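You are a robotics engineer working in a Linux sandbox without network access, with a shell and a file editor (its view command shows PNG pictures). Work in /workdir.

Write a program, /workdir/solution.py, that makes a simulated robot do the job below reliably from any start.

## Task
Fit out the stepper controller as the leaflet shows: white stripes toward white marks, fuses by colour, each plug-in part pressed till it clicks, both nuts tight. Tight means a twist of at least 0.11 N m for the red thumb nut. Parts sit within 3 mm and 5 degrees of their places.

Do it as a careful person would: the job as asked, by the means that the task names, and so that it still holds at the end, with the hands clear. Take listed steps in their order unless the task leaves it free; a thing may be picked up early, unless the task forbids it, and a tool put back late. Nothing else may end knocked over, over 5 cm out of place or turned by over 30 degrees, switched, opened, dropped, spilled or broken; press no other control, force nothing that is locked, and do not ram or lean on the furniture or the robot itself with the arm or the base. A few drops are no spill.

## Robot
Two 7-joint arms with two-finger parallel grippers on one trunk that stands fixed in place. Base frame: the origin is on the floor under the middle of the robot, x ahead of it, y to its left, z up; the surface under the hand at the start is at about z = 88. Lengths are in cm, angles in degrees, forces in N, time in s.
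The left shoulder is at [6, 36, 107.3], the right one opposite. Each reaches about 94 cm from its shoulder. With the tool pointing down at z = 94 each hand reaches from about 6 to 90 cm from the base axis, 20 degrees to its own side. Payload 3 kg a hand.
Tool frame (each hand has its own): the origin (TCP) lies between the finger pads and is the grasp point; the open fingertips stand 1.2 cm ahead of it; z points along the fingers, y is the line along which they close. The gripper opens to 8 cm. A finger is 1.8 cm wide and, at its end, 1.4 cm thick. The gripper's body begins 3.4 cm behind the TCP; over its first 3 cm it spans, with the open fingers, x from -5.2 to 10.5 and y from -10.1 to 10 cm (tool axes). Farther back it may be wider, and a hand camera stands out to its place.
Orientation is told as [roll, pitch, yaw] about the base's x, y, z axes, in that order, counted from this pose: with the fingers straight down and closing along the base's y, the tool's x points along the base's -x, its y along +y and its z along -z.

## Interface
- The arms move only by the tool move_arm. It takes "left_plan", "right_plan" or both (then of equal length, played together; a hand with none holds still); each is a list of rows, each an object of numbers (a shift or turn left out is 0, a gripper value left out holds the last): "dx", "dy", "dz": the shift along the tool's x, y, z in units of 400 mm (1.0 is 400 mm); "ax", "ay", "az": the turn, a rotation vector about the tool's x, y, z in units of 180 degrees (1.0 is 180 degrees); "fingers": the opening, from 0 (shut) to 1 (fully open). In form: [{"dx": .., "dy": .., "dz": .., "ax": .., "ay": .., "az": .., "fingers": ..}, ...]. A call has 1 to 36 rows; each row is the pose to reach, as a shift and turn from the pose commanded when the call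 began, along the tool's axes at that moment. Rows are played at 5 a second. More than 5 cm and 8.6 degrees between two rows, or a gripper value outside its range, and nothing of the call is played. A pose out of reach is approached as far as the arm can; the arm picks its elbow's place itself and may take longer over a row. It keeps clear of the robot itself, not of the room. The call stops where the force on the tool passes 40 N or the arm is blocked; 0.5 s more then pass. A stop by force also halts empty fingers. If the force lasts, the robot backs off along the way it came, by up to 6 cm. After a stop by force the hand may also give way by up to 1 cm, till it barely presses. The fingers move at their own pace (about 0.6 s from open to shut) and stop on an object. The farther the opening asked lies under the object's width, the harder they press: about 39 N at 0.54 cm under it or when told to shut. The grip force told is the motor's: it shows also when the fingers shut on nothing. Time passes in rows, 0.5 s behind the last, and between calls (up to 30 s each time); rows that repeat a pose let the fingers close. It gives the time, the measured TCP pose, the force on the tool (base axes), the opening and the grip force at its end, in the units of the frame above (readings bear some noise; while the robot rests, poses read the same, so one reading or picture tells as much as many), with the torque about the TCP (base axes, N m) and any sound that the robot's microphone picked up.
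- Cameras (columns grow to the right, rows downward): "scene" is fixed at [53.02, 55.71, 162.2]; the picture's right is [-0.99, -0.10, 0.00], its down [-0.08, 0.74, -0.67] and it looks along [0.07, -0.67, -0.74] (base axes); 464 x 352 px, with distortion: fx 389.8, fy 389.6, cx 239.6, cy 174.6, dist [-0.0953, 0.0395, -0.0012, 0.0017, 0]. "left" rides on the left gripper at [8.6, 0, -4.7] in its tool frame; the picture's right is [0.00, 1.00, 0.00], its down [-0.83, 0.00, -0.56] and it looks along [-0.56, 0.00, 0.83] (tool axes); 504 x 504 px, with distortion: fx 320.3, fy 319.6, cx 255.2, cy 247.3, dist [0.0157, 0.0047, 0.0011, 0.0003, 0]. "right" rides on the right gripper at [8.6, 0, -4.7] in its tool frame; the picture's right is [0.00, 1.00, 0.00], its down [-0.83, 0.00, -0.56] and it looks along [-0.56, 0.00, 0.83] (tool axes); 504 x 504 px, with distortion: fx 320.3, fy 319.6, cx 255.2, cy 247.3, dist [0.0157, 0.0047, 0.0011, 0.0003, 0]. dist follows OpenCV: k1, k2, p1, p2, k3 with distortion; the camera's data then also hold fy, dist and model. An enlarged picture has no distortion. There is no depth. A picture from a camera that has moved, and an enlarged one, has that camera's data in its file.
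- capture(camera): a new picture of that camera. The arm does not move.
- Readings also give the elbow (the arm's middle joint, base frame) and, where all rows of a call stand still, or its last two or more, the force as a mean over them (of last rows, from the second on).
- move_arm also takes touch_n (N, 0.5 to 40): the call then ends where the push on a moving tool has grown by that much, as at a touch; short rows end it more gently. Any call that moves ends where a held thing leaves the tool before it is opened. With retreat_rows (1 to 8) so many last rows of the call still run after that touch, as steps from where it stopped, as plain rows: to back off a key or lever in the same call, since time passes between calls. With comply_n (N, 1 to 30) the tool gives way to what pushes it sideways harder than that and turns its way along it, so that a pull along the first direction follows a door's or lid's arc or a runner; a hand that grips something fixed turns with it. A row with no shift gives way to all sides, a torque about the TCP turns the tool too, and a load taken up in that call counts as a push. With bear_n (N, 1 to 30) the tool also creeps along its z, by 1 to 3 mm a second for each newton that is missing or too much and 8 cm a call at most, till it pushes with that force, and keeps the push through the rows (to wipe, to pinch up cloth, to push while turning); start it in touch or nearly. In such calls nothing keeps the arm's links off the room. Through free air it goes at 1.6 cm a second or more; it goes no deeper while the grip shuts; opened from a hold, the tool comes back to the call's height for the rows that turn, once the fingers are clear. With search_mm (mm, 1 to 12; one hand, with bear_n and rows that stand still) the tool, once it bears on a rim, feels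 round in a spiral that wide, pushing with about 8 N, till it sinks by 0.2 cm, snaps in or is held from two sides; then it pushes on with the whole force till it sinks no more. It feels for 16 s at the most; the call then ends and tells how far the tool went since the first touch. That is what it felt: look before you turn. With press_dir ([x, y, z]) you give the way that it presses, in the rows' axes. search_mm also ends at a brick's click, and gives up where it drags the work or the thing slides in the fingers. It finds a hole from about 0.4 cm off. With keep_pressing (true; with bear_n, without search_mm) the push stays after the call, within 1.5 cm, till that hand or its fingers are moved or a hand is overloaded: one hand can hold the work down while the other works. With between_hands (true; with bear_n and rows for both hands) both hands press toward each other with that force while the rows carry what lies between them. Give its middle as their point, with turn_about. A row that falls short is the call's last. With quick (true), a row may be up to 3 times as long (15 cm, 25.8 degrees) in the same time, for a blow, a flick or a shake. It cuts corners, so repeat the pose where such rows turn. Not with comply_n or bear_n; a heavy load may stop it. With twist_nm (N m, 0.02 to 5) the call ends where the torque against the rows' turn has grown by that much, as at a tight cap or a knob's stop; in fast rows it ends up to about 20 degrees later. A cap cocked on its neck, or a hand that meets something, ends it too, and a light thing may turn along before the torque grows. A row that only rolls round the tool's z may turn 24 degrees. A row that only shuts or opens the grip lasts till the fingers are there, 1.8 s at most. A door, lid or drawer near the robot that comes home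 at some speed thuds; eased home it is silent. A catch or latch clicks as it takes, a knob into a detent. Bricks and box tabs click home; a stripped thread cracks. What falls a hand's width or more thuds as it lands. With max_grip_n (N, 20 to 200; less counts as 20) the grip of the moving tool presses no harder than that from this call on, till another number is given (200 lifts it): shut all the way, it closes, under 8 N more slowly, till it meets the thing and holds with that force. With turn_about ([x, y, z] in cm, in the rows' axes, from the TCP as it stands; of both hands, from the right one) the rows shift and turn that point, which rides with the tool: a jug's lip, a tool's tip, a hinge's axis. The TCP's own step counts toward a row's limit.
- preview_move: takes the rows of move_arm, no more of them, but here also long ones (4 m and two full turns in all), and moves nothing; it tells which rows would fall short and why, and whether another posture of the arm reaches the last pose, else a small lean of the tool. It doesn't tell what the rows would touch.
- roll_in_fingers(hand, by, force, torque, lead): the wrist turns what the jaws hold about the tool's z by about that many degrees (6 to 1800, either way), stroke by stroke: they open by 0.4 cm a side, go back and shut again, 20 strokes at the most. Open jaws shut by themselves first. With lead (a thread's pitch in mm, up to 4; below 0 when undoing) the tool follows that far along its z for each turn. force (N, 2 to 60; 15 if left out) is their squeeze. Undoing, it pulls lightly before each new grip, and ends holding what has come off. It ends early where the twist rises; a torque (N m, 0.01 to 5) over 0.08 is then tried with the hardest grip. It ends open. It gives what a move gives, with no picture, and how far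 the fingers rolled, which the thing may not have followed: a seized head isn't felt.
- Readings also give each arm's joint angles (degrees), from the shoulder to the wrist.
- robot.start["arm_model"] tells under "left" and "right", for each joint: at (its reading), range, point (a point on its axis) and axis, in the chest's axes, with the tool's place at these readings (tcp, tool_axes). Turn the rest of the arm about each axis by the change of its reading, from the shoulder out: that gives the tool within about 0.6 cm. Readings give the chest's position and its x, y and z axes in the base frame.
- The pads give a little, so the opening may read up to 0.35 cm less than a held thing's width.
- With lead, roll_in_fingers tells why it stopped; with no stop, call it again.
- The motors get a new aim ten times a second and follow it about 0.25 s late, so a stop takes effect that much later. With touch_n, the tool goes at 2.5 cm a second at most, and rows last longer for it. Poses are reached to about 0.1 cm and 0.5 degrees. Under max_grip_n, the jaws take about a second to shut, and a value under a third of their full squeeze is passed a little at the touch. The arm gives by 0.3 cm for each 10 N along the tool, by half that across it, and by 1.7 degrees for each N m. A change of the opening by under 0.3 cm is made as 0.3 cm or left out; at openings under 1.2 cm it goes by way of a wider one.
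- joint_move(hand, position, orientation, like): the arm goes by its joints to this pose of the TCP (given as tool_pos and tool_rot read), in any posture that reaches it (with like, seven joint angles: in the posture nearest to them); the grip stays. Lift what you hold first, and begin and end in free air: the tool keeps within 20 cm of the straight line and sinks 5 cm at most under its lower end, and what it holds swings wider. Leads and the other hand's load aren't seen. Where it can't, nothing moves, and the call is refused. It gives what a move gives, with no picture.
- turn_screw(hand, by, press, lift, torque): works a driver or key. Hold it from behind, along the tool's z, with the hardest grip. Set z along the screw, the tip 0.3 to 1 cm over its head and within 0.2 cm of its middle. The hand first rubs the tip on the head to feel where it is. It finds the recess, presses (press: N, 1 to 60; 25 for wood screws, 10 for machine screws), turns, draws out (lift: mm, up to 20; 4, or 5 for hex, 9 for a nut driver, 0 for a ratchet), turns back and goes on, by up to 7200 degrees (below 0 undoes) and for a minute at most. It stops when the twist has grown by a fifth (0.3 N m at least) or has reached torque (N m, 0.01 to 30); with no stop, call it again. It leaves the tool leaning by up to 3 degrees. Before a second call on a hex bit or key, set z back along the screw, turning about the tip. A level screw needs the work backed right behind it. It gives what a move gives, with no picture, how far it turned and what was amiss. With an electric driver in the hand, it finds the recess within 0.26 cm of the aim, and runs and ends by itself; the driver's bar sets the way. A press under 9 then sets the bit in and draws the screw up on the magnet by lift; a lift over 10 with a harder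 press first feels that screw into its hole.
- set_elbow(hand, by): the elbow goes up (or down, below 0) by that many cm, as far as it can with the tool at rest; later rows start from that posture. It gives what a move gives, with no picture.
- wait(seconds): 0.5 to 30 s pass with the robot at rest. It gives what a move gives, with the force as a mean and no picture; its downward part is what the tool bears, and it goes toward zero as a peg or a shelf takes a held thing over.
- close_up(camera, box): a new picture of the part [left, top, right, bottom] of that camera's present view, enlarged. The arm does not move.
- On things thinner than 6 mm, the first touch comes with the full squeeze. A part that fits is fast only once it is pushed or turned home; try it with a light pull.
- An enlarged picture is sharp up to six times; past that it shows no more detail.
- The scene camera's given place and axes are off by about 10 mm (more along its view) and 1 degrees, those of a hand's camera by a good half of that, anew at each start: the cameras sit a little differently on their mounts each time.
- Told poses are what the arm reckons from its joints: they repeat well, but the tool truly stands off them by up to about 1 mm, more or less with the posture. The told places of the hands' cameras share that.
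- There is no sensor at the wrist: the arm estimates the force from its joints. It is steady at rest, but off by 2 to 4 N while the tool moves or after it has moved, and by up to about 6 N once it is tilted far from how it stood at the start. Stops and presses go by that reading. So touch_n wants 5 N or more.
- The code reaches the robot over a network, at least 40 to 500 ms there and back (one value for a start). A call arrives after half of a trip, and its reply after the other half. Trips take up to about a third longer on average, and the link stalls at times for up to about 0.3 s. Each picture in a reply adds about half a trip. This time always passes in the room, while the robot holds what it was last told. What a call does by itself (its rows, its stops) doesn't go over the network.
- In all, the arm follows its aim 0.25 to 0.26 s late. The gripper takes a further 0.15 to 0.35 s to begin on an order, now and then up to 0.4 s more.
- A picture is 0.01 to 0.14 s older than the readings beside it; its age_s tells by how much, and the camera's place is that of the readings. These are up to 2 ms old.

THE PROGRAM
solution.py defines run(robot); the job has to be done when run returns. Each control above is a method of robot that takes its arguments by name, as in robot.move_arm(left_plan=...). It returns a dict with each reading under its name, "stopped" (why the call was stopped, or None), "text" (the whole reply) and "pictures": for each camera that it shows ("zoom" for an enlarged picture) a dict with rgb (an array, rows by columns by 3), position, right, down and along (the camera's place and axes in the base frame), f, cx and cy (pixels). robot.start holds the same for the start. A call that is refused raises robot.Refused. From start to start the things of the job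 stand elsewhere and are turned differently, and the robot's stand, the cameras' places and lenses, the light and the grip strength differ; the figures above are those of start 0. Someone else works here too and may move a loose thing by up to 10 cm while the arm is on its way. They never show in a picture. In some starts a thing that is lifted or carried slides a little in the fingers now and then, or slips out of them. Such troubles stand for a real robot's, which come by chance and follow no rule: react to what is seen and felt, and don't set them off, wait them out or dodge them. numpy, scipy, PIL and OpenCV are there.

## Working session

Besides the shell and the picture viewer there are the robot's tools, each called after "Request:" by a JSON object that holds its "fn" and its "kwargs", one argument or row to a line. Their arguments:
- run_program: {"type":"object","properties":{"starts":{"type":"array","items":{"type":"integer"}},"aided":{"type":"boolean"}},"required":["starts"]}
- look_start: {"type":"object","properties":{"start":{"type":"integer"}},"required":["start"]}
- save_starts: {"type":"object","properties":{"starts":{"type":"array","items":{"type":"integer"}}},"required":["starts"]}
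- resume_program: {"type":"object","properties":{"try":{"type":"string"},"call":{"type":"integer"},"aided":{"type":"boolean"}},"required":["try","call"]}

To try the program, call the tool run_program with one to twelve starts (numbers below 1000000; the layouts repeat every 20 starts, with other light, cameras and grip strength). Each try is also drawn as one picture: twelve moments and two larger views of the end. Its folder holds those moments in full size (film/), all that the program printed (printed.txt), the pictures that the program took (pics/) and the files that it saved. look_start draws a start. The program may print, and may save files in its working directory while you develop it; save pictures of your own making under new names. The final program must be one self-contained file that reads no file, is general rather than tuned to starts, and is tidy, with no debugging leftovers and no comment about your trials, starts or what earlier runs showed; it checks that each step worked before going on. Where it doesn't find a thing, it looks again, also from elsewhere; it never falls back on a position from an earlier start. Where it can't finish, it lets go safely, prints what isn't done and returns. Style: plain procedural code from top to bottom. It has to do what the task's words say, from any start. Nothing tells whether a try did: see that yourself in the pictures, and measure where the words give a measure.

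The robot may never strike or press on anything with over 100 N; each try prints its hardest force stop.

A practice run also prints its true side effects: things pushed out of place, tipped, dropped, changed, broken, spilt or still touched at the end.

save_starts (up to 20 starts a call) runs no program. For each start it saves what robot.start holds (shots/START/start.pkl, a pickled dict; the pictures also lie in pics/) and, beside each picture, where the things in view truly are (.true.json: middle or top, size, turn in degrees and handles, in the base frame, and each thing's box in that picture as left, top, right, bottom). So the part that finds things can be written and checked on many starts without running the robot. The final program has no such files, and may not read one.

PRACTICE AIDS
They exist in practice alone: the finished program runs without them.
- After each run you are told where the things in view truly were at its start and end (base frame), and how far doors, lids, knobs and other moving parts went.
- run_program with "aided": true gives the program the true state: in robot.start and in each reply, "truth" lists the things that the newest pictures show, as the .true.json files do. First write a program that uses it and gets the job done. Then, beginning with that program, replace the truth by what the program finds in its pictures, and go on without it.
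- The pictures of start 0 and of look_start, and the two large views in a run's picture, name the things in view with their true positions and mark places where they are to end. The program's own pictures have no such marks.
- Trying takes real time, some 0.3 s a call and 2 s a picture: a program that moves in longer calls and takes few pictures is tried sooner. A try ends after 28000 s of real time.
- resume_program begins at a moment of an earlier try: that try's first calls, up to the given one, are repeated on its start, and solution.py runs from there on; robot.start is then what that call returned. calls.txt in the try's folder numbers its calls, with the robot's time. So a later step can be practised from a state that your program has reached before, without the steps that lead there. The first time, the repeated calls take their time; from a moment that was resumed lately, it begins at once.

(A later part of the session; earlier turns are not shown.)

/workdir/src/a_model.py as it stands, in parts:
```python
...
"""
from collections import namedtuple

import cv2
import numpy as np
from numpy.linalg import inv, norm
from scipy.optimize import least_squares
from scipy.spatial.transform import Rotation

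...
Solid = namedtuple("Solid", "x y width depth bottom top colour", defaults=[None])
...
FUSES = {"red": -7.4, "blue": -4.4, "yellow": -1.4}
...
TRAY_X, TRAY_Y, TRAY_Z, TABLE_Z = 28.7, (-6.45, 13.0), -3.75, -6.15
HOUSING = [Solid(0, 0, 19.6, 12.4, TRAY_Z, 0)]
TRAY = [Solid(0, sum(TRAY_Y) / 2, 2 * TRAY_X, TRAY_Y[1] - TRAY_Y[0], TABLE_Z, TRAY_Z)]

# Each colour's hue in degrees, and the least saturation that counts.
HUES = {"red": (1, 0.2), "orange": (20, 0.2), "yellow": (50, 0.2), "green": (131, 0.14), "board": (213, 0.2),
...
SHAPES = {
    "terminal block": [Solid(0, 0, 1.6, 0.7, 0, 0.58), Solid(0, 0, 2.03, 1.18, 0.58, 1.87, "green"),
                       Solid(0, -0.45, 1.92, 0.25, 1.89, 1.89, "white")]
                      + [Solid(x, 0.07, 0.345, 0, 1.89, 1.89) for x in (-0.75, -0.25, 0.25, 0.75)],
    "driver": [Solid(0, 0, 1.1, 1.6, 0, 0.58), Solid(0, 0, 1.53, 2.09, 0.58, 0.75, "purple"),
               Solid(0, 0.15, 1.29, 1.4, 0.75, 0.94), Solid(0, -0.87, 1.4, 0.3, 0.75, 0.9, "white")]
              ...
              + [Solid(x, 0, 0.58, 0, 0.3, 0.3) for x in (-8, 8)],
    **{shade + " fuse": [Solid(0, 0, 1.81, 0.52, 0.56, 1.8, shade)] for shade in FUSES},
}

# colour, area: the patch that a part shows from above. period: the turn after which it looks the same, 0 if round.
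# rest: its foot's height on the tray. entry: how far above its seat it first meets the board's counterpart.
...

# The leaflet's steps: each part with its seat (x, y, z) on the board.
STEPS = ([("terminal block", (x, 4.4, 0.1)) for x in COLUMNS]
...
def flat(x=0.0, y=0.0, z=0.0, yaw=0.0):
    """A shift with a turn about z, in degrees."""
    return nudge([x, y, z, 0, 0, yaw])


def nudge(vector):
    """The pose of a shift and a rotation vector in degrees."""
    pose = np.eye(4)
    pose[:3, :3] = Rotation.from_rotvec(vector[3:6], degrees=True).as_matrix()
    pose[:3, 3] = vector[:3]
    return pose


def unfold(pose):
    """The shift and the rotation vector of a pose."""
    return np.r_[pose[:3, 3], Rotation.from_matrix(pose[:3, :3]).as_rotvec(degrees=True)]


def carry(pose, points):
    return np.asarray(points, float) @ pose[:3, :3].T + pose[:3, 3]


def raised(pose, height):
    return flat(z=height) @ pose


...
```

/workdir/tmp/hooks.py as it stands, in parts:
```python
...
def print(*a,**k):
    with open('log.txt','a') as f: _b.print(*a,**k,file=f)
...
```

```bash
cd /workdir && for s in 44 51 33; do echo "# $s"; sed -e 's/  */ /g' runs/021_start$s/log.txt | cut -c1-215; done
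```

```text
# 44
left -4 180 45 z [ 0.71 0. -0.71] True [-0.04 -0.02 -0.03 0.34 0.2 -0.14] [18.4, 13.4, 10.8, 120.7, -79.7, 22.5, -81.5] [19.9, 29.7, 136.21] [1.0, 0.2, 1.4]
left -4 180 65 z [ 0.91 0. -0.42] True [-0.02 -0.01 -0.04 0.08 0.1 -0.08] [23.5, 13.4, 9.6, 123.0, -118.1, 35.3, -43.7] [19.4, 28.61, 136.1] [1.5, 1.2, 0.7]
left -4 180 80 z [ 0.98 0. -0.17] True [ 0.01 -0. -0.02 0.01 -0.2 0.12] [26.5, 15.2, 10.4, 127.0, -131.7, 52.8, -30.0] [19.81, 27.5, 135.68] [1.8, 0.0, 0.7]
left -4 180 90 z [ 1. 0. -0.] True [-0.01 -0.03 -0.07 -0. -0.2 0.02] [28.5, 17.9, 10.3, 129.2, -137.4, 66.1, -24.2] [20.63, 26.39, 134.89] [2.2, 1.8, 2.2]
left -4 145 65 z [ 0.74 -0.52 -0.42] True [ 0.06 0.01 -0.01 0.1 -0. -0. ] [-39.8, 36.5, 68.3, 118.8, -163.7, 18.1, -50.4] [27.2, 43.71, 130.89] [1.0, 0.2, 1.4]
left -4 145 90 z [ 0.82 -0.57 -0. ] False [ 0.54 -0.06 0.06 -0.2 -14.5 -0.1 ] [-56.3, 98.9, 85.6, 127.2, -163.8, 39.2, -111.7] [30.1, 57.3, 101.8] [0.5, -0.4, 0.9]
left -4 0 -40 z [ 0.64 0. -0.77] True [-0.08 0.06 0.01 0.16 0. 0.08] [-14.5, 18.8, 46.3, 119.4, -76.9, 30.3, 89.7] [22.6, 34.12, 135.4] [-0.1, 1.5, 2.7]
left -4 0 -55 z [ 0.82 0. -0.57] True [ 0. 0.03 -0.02 0.04 -0.1 -0.11] [-8.9, 17.1, 41.7, 121.6, -105.7, 33.6, 117.8] [21.81, 32.91, 135.7] [2.3, 1.3, 0.9]
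right -4 180 45 z [ 0.71 0. -0.71] True [-0.03 0.01 -0.02 0.07 -0. -0.07] [33.2, 19.9, 3.6, 111.2, -70.6, 27.5, -84.9] [21.21, -25.41, 134.21] [0.2, -0.6, 0.7]
right -4 180 65 z [ 0.91 0. -0.42] True [-0.03 0.05 -0.03 0.01 0. 0.04] [41.2, 20.3, -1.5, 113.4, -106.6, 36.9, -49.5] [20.2, -23.89, 134.1] [1.2, 0.2, 1.0]
right -4 180 80 z [ 0.98 0. -0.17] True [-0.07 0.03 0.01 0.2 0.1 0.05] [47.6, 22.4, -4.6, 116.3, -121.7, 51.7, -33.6] [19.71, -21.9, 133.4] [0.3, 0.7, 0.3]
right -4 180 90 z [ 1. 0. -0.] True [ 0.03 0.01 -0.04 0.2 0. 0. ] [50.0, 25.0, -5.1, 117.6, -127.4, 63.1, -27.4] [19.91, -20.49, 132.5] [0.8, 0.8, -1.9]
right -4 215 65 z [ 0.74 0.52 -0.42] True [-0. -0.02 -0.04 0.1 -0.3 0. ] [-3.0, 25.9, 38.4, 109.1, -163.8, 15.4, -31.0] [25.79, -31.9, 132.92] [1.1, -1.9, -2.6]
right -4 215 90 z [ 0.82 0.57 -0. ] False [ 0.37 -0. 0.04 0.1 -16.7 -0.13] [-34.5, 54.4, 73.5, 117.0, -163.9, 34.1, -64.5] [32.8, -44.8, 123.81] [2.1, -1.7, -1.0]
right -4 0 -40 z [ 0.64 0. -0.77] True [-0.08 0.02 0.03 -0.04 -0. 0.08] [42.8, 20.1, -7.1, 111.0, -54.2, 25.1, 82.2] [20.31, -24.1, 134.19] [-1.1, 0.4, -0.2]
right -4 0 -55 z [ 0.82 0. -0.57] True [-0.01 0. 0.07 0.06 0.2 0.12] [52.3, 20.8, -16.5, 111.8, -86.3, 25.6, 114.2] [19.19, -22.7, 133.99] [-1.1, -1.0, 0.6]
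# 51
left -4 180 45 z [ 0.71 -0.02 -0.71] True [-0.05 0.01 -0.07 -0.1 -0. 0. ] [13.7, -4.6, 16.4, 142.1, -86.6, 18.4, -72.0] [10.68, 32.5, 139.41] [-0.9, -1.4, -0.2]
left -4 180 65 z [ 0.91 -0.03 -0.42] True [ 0.03 0.03 -0.03 -0.11 -0.3 -0.04] [16.5, -4.3, 20.5, 144.6, -120.2, 35.7, -36.2] [10.29, 31.72, 139.4] [-2.3, -2.5, 1.0]
left -4 180 80 z [ 0.98 -0.03 -0.17] True [ 0.06 -0.01 -0.03 -0.21 0.2 -0.12] [19.0, -1.2, 23.6, 149.0, -130.4, 56.8, -23.7] [11.5, 30.59, 139.0] [-2.3, -1.9, -0.6]
left -4 180 90 z [ 1. -0.03 -0. ] True [ 0.04 0.04 -0.05 -0.2 0. -0. ] [20.5, 3.4, 24.9, 151.0, -134.1, 72.4, -19.4] [13.49, 29.52, 138.39] [-2.1, -1.7, 1.7]
left -4 145 65 z [ 0.72 -0.55 -0.42] True [ 0.05 0.07 -0.02 0. 0.1 -0. ] [-68.9, 53.0, 90.7, 145.0, -156.5, 29.7, -74.3] [22.81, 56.5, 126.41] [-0.7, -0.5, 0.6]
left -4 145 90 z [ 0.8 -0.6 -0. ] False [ 0.48 -0.03 0.05 -0.1 -16.1 -0.07] [-73.2, 98.7, 81.8, 150.1, -163.9, 44.2, -112.8] [22.79, 63.41, 101.3] [-1.0, 0.1, 0.5]
left -4 0 -40 z [ 0.64 -0.02 -0.77] True [-0.04 0.05 -0.05 0.13 -0.1 0.15] [-99.2, 6.8, 129.9, 141.9, -78.3, 22.7, 96.8] [12.49, 35.49, 139.3] [-1.0, -2.1, 0.7]
left -4 0 -55 z [ 0.82 -0.03 -0.57] True [ 0. -0.01 -0.01 0.03 0.1 0.23] [-63.6, 30.4, 101.6, 145.4, -113.9, 52.1, 117.4] [19.71, 45.4, 135.39] [-1.7, -1.3, -0.3]
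right -4 180 45 z [ 0.71 -0.02 -0.71] True [-0.05 0.02 0. -0.01 0. 0.21] [40.9, 11.6, 8.1, 121.7, -70.8, 37.1, -73.4] [16.1, -25.7, 136.59] [-0.4, -2.7, 0.8]
right -4 180 65 z [ 0.91 -0.03 -0.42] True [-0.01 -0.03 0.03 -0.1 0.1 0. ] [46.8, 13.3, 7.1, 124.0, -97.6, 50.2, -48.4] [15.69, -24.2, 136.2] [-0.7, -1.8, 0.3]
right -4 180 80 z [ 0.98 -0.03 -0.17] True [-0.02 -0.06 -0.02 -0.09 0. 0.12] [50.8, 16.7, 7.0, 125.7, -109.7, 65.3, -36.5] [15.89, -22.2, 135.2] [1.9, -1.0, 0.1]
right -4 180 90 z [ 1. -0.03 -0. ] True [ 0.01 -0.07 0.01 0.3 -0.1 -0.02] [55.2, 20.1, 4.3, 126.3, -115.4, 75.3, -30.9] [16.1, -20.42, 134.19] [1.7, 0.1, -0.5]
right -4 215 65 z [ 0.76 0.49 -0.42] True [-0.03 0. -0. 0.11 0.2 0.04] [35.4, 10.2, 8.5, 124.8, -152.2, 22.3, -22.9] [16.42, -27.09, 136.9] [1.8, 0.0, -0.8]
right -4 215 90 z [ 0.84 0.54 -0. ] True [-0.02 -0.04 -0.02 0.3 0. 0. ] [36.8, 12.6, 10.7, 136.4, -163.9, 60.4, -10.5] [16.9, -25.89, 136.4] [0.5, 0.4, -0.6]
right -4 0 -40 z [ 0.64 -0.02 -0.77] True [ 0.02 0.01 -0.06 0.01 0.1 -0.23] [87.6, 14.6, -41.8, 122.7, -47.9, 27.8, 90.4] [12.1, -22.28, 136.3] [-0.8, -0.4, 1.6]
right -4 0 -55 z [ 0.82 -0.03 -0.57] True [ 0.03 0.01 0.04 -0.22 -0. 0.06] [97.0, 17.7, -50.0, 123.4, -75.1, 29.6, 118.1] [10.51, -20.7, 135.8] [-0.4, -1.2, 0.6]
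# 33
left -4 180 45 z [ 0.71 -0.01 -0.71] True [-0.01 -0.03 -0.02 0.14 0.1 -0.14] [12.2, -7.8, 5.4, 145.5, -97.7, 11.4, -69.5] [9.6, 34.42, 139.71] [-0.8, -1.3, -1.0]
left -4 180 65 z [ 0.91 -0.02 -0.42] True [ 0. -0.07 0.02 0.01 0.1 0.04] [17.3, -8.6, 8.2, 149.1, -134.9, 31.2, -28.7] [8.8, 33.9, 139.8] [0.4, -1.8, -0.8]
left -4 180 80 z [ 0.98 -0.02 -0.17] True [-0.01 -0.03 0.02 -0.01 0. -0.1 ] [19.7, -6.4, 11.1, 154.8, -142.6, 52.9, -17.6] [9.7, 33.01, 139.6] [-1.0, -2.1, 0.7]
left -4 180 90 z [ 1. -0.02 -0. ] True [ 0.07 0.01 -0.02 0. -0.07 -0.07] [20.7, -2.2, 12.9, 157.4, -144.8, 68.9, -13.4] [11.7, 31.91, 139.19] [-0.5, -2.4, 0.2]
left -4 145 65 z [ 0.73 -0.53 -0.42] True [ 0.05 0.03 -0.03 0.2 -0. -0. ] [95.6, -79.8, -93.9, 149.6, -146.8, 30.9, -112.3] [17.3, 66.19, 112.4] [0.0, -2.9, -1.4]
left -4 145 90 z [ 0.81 -0.59 -0. ] False [ 0.38 -0.05 0.04 -0.2 -13.1 -0. ] [92.4, -98.6, -101.2, 149.9, -163.8, 30.4, -117.6] [15.39, 66.62, 100.99] [-1.0, -3.5, -0.6]
left -4 0 -40 z [ 0.64 -0.01 -0.77] True [-0.04 0.08 -0.02 0.09 -0.2 0.23] [17.4, -7.9, -0.5, 147.0, -80.1, 10.3, 92.0] [9.71, 34.9, 139.71] [-0.7, -2.4, -1.0]
left -4 0 -55 z [ 0.82 -0.01 -0.57] True [-0.04 0.01 0.01 -0.08 0. -0.06] [102.8, -50.0, -77.5, 152.4, -124.0, 58.6, 106.1] [18.99, 56.7, 129.01] [-0.6, -2.8, -0.7]
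right -4 180 45 z [ 0.71 -0.01 -0.71] True [-0.01 0.04 -0.03 -0.03 0. -0.07] [44.7, 23.2, 9.9, 105.3, -66.4, 43.0, -78.2] [19.11, -21.0, 133.08] [-1.4, 0.8, 1.1]
right -4 180 65 z [ 0.91 -0.02 -0.42] True [ 0.03 0.03 -0.01 0.13 0. 0.13] [55.0, 24.1, 2.4, 108.1, -91.4, 51.0, -54.6] [17.4, -19.09, 132.82] [-0.6, -0.1, -1.5]
right -4 180 80 z [ 0.98 -0.02 -0.17] True [-0.02 0.01 -0.05 0.08 0. -0.19] [60.2, 27.2, 0.1, 109.6, -104.7, 63.3, -42.5] [16.8, -17.11, 131.6] [-1.6, -0.7, 0.0]
right -4 180 90 z [ 1. -0.02 -0. ] True [ 0.02 -0.04 -0.01 0. 0. 0. ] [63.3, 30.4, -1.4, 109.7, -111.0, 72.6, -36.5] [16.59, -15.48, 130.38] [-1.0, 1.6, -1.0]
right -4 215 65 z [ 0.75 0.51 -0.42] True [ 0. -0.05 0. 0.1 -0.1 0. ] [42.1, 20.8, 5.7, 110.2, -139.6, 20.2, -34.7] [19.48, -22.7, 133.89] [-2.6, 1.1, 0.1]
right -4 215 90 z [ 0.83 0.56 -0. ] True [ 0.04 -0. -0.01 0.2 0. 0. ] [45.2, 22.1, 6.9, 121.3, -158.9, 56.1, -14.8] [19.0, -21.5, 133.5] [-1.7, -0.4, 0.5]
right -4 0 -40 z [ 0.64 -0.01 -0.77] True [ 0.01 0. -0.02 -0.16 0.2 -0.08] [93.5, 30.5, -46.2, 107.8, -23.4, 28.6, 75.5] [10.7, -14.71, 131.61] [-0.3, 0.3, -0.1]
right -4 0 -55 z [ 0.82 -0.01 -0.57] True [-0.02 -0.03 -0.04 0.05 0.1 -0.17] [108.2, 41.2, -63.0, 111.5, -34.1, 20.3, 92.8] [5.59, -11.2, 128.6] [-1.6, 1.1, 0.1]
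```

```bash
cd /workdir && cp -r src tmp/src_v1
python3 - <<'E'
def sub(f,a,b):
    t=open(f).read(); assert a in t,(f,a); open(f,'w').write(t.replace(a,b))
f='src/a_model.py'
sub(f,'''TRAY = [Solid(0, sum(TRAY_Y) / 2, 2 * TRAY_X, TRAY_Y[1] - TRAY_Y[0], TABLE_Z, TRAY_Z)]
''','''TRAY = [Solid(0, sum(TRAY_Y) / 2, 2 * TRAY_X, TRAY_Y[1] - TRAY_Y[0], TABLE_Z, TRAY_Z)]
TABLE = [Solid(0, 27.5, 160, 80, TABLE_Z - 4, TABLE_Z)]
''')
sub(f,'''    **{shade + " fuse": [Solid(0, 0, 1.81, 0.52, 0.56, 1.8, shade)] for shade in FUSES},''',
'''    **{shade + " fuse": [Solid(0, 0, 1.81, 0.5, 0.56, 1.8, shade)] + [Solid(x, 0, 0.5, 0.07, 0, 0.56) for x in (-0.46, 0.46)]
       for shade in FUSES},''')
t=open(f).read()
a=t.index('# colour, area: the patch'); b=t.index("# The leaflet's steps")
t=t[:a]+'''# period: the turn after which a part looks the same, 0 if it is round. stand: its foot's height in its stand on the tray.
# entry: how far above its seat it first meets the board's counterpart. hold: where the fingertips go (x, y, z).
# widths: what the jaws span along its y and its x.
Part = namedtuple("Part", "period stand entry hold widths")
PARTS = {
    "terminal block": Part(360, 0, 0.65, (0, 0, 1.0), (1.15, 2.07)),
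    "driver": Part(360, 0, 0.65, (0, 0.15, 1.1), (1.4, 1.3)),
    "relay": Part(180, 0, 0.65, (0, 0, 1.1), (1.95, 1.55)),
    "nut": Part(0, 0, 1.3, (0, 0, 0.4), (1.6, 1.6)),
    **{shade + " fuse": Part(180, 0.07, 0.65, (0, 0, 0.9), (0.5, 1.89)) for shade in FUSES},
    "knob": Part(0, 0, 1.2, (0, 0, 0.6), (1.8, 1.8)),
    "module": Part(360, 0, 0.65, (0, 0.25, 1.14), (1.96, 1.46)),
    "pillar": Part(0, 0, 4.6, (0, 0, 1.8), (1.4, 1.4)),
    "bridge": Part(180, 0.8, 1.6, (3.4, 0, 0.55), (3.0, 3.0)),
}
NUT_PITCH, NUT_TRAVEL, NUT_TWIST = 0.08, 0.45, 0.16

'''+t[b:]
t=t.rstrip('\n')+'''


def tilt_of(pose):
    return np.degrees(np.arccos(np.clip(pose[2, 2], -1, 1)))


def apart(first, second):
    return norm(first[:2, 3] - second[:2, 3])


def turn_between(first, second):
    return norm(unfold(inv(first) @ second)[3:])


# ---------------------------------------------------------------- shapes

def skin(solids):
    """Points all over the boxes around these solids."""
    points = []
    for x, y, width, depth, bottom, top, _ in solids:
        size = np.array([width, depth or width, top - bottom])
        grid = np.stack(np.meshgrid(*[np.linspace(-0.5, 0.5, int(side / 0.55) + 2) for side in size]), -1).reshape(-1, 3)
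        points.append(grid[(abs(grid) == 0.5).any(1)] * size + [x, y, (top + bottom) / 2])
    return np.vstack(points)


def centre_of(kind):
    """A part's centre of mass, roughly."""
    solids = SHAPES[kind]
    return np.average([(s.x, s.y, (s.top + s.bottom) / 2) for s in solids], 0,
                      [s.width * (s.depth or s.width) * (s.top - s.bottom) for s in solids])


@lru_cache(None)
def rests(kind):
    """The poses in which a part stays put on the plane z = 0, with its centre over the origin; upright first."""
    found = [flat(z=PARTS[kind].stand)]
    if kind == "bridge":
        return found + [flat()]
    points = skin(SHAPES[kind])
    for turn in range(0, PARTS[kind].period or 1, 90):
        last = 170 if turn or kind == "pillar" else 183
        poses = [nudge([0, 0, 0, tilt, 0, 0]) @ flat(yaw=turn) @ flat(*-centre_of(kind)) for tilt in range(50, last)]
        heights = np.array([-carry(pose, points)[:, 2].min() for pose in poses])
        found += [raised(poses[k], heights[k]) for k in argrelmin(heights, order=5)[0]]
    return found


def ends_of(kind, pose):
    """A pose, and for a pillar also the one with its ends swapped."""
    return [pose, pose @ nudge([0, 0, SHAPES[kind][0].top, 0, 180, 0])] if kind == "pillar" else [pose]


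def likes(kind, pose):
    """The poses in which a part looks as it does in this one."""
    return [end @ flat(yaw=turn) for end in ends_of(kind, pose) for turn in range(0, 360, PARTS[kind].period or 30)]


def nearest_like(kind, pose, model):
    """Of the poses in which a part looks as it does in this one, that which is turned most like the model."""
    pose = min(ends_of(kind, pose), key=lambda end: tilt_of(inv(end) @ model))
    change, period = inv(pose) @ model, PARTS[kind].period
    spin = np.degrees(np.arctan2(change[1, 0] - change[0, 1], change[0, 0] + change[1, 1]))
    return pose @ flat(yaw=period * round(spin / period) if period else spin)


'''
t=t.replace('from collections import namedtuple\n','from collections import namedtuple\nfrom functools import lru_cache\n')
t=t.replace('from scipy.optimize import least_squares\n','from scipy.ndimage import maximum_filter\nfrom scipy.optimize import least_squares\nfrom scipy.signal import argrelmin\n')
open(f,'w').write(t)
E
cat > tmp/q.py <<'E'
exec(open('/workdir/tmp/dev.py').read())
for k in PARTS:
    print(k,centre_of(k),[ (round(tilt_of(r)),round(carry(r,centre_of(k))[2],2)) for r in rests(k)])
E
python3 tmp/q.py
```

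```text
terminal block [0.    0.    1.063] [(0, np.float64(1.06)), (90, np.float64(0.59)), (180, np.float64(0.83)), (90, np.float64(1.02)), (90, np.float64(0.59)), (90, np.float64(1.02))]
driver [0.    0.046 0.801] [(0, np.float64(0.8)), (67, np.float64(1.09)), (114, np.float64(1.02)), (180, np.float64(1.16)), (70, np.float64(0.79)), (95, np.float64(0.76)), (67, np.float64(1.01)), (99, np.float64(0.98)), (70, np.float64(0.79)), (95, np.float64(0.76))]
relay [0.   0.   1.16] [(0, np.float64(1.16)), (90, np.float64(0.97)), (180, np.float64(0.95)), (90, np.float64(0.76))]
nut [0.    0.    0.655] [(0, np.float64(0.66)), (56, np.float64(0.86)), (90, np.float64(0.8)), (180, np.float64(0.54))]
red fuse [0.   0.   1.15] [(0, np.float64(1.22)), (90, np.float64(0.25)), (180, np.float64(0.65)), (90, np.float64(0.91))]
blue fuse [0.   0.   1.15] [(0, np.float64(1.22)), (90, np.float64(0.25)), (180, np.float64(0.65)), (90, np.float64(0.91))]
yellow fuse [0.   0.   1.15] [(0, np.float64(1.22)), (90, np.float64(0.25)), (180, np.float64(0.65)), (90, np.float64(0.91))]
knob [0.   0.   0.79] [(0, np.float64(0.79)), (90, np.float64(0.9)), (180, np.float64(0.81))]
module [0.    0.065 0.745] [(0, np.float64(0.75)), (180, np.float64(0.78)), (63, np.float64(0.88)), (103, np.float64(0.88)), (63, np.float64(1.44)), (114, np.float64(1.4)), (63, np.float64(0.88)), (103, np.float64(0.88))]
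pillar [0.  0.  1.5] [(0, np.float64(1.5)), (90, np.float64(0.7))]
bridge [0.    0.    0.462] [(0, np.float64(1.26)), (0, np.float64(0.46))]
```

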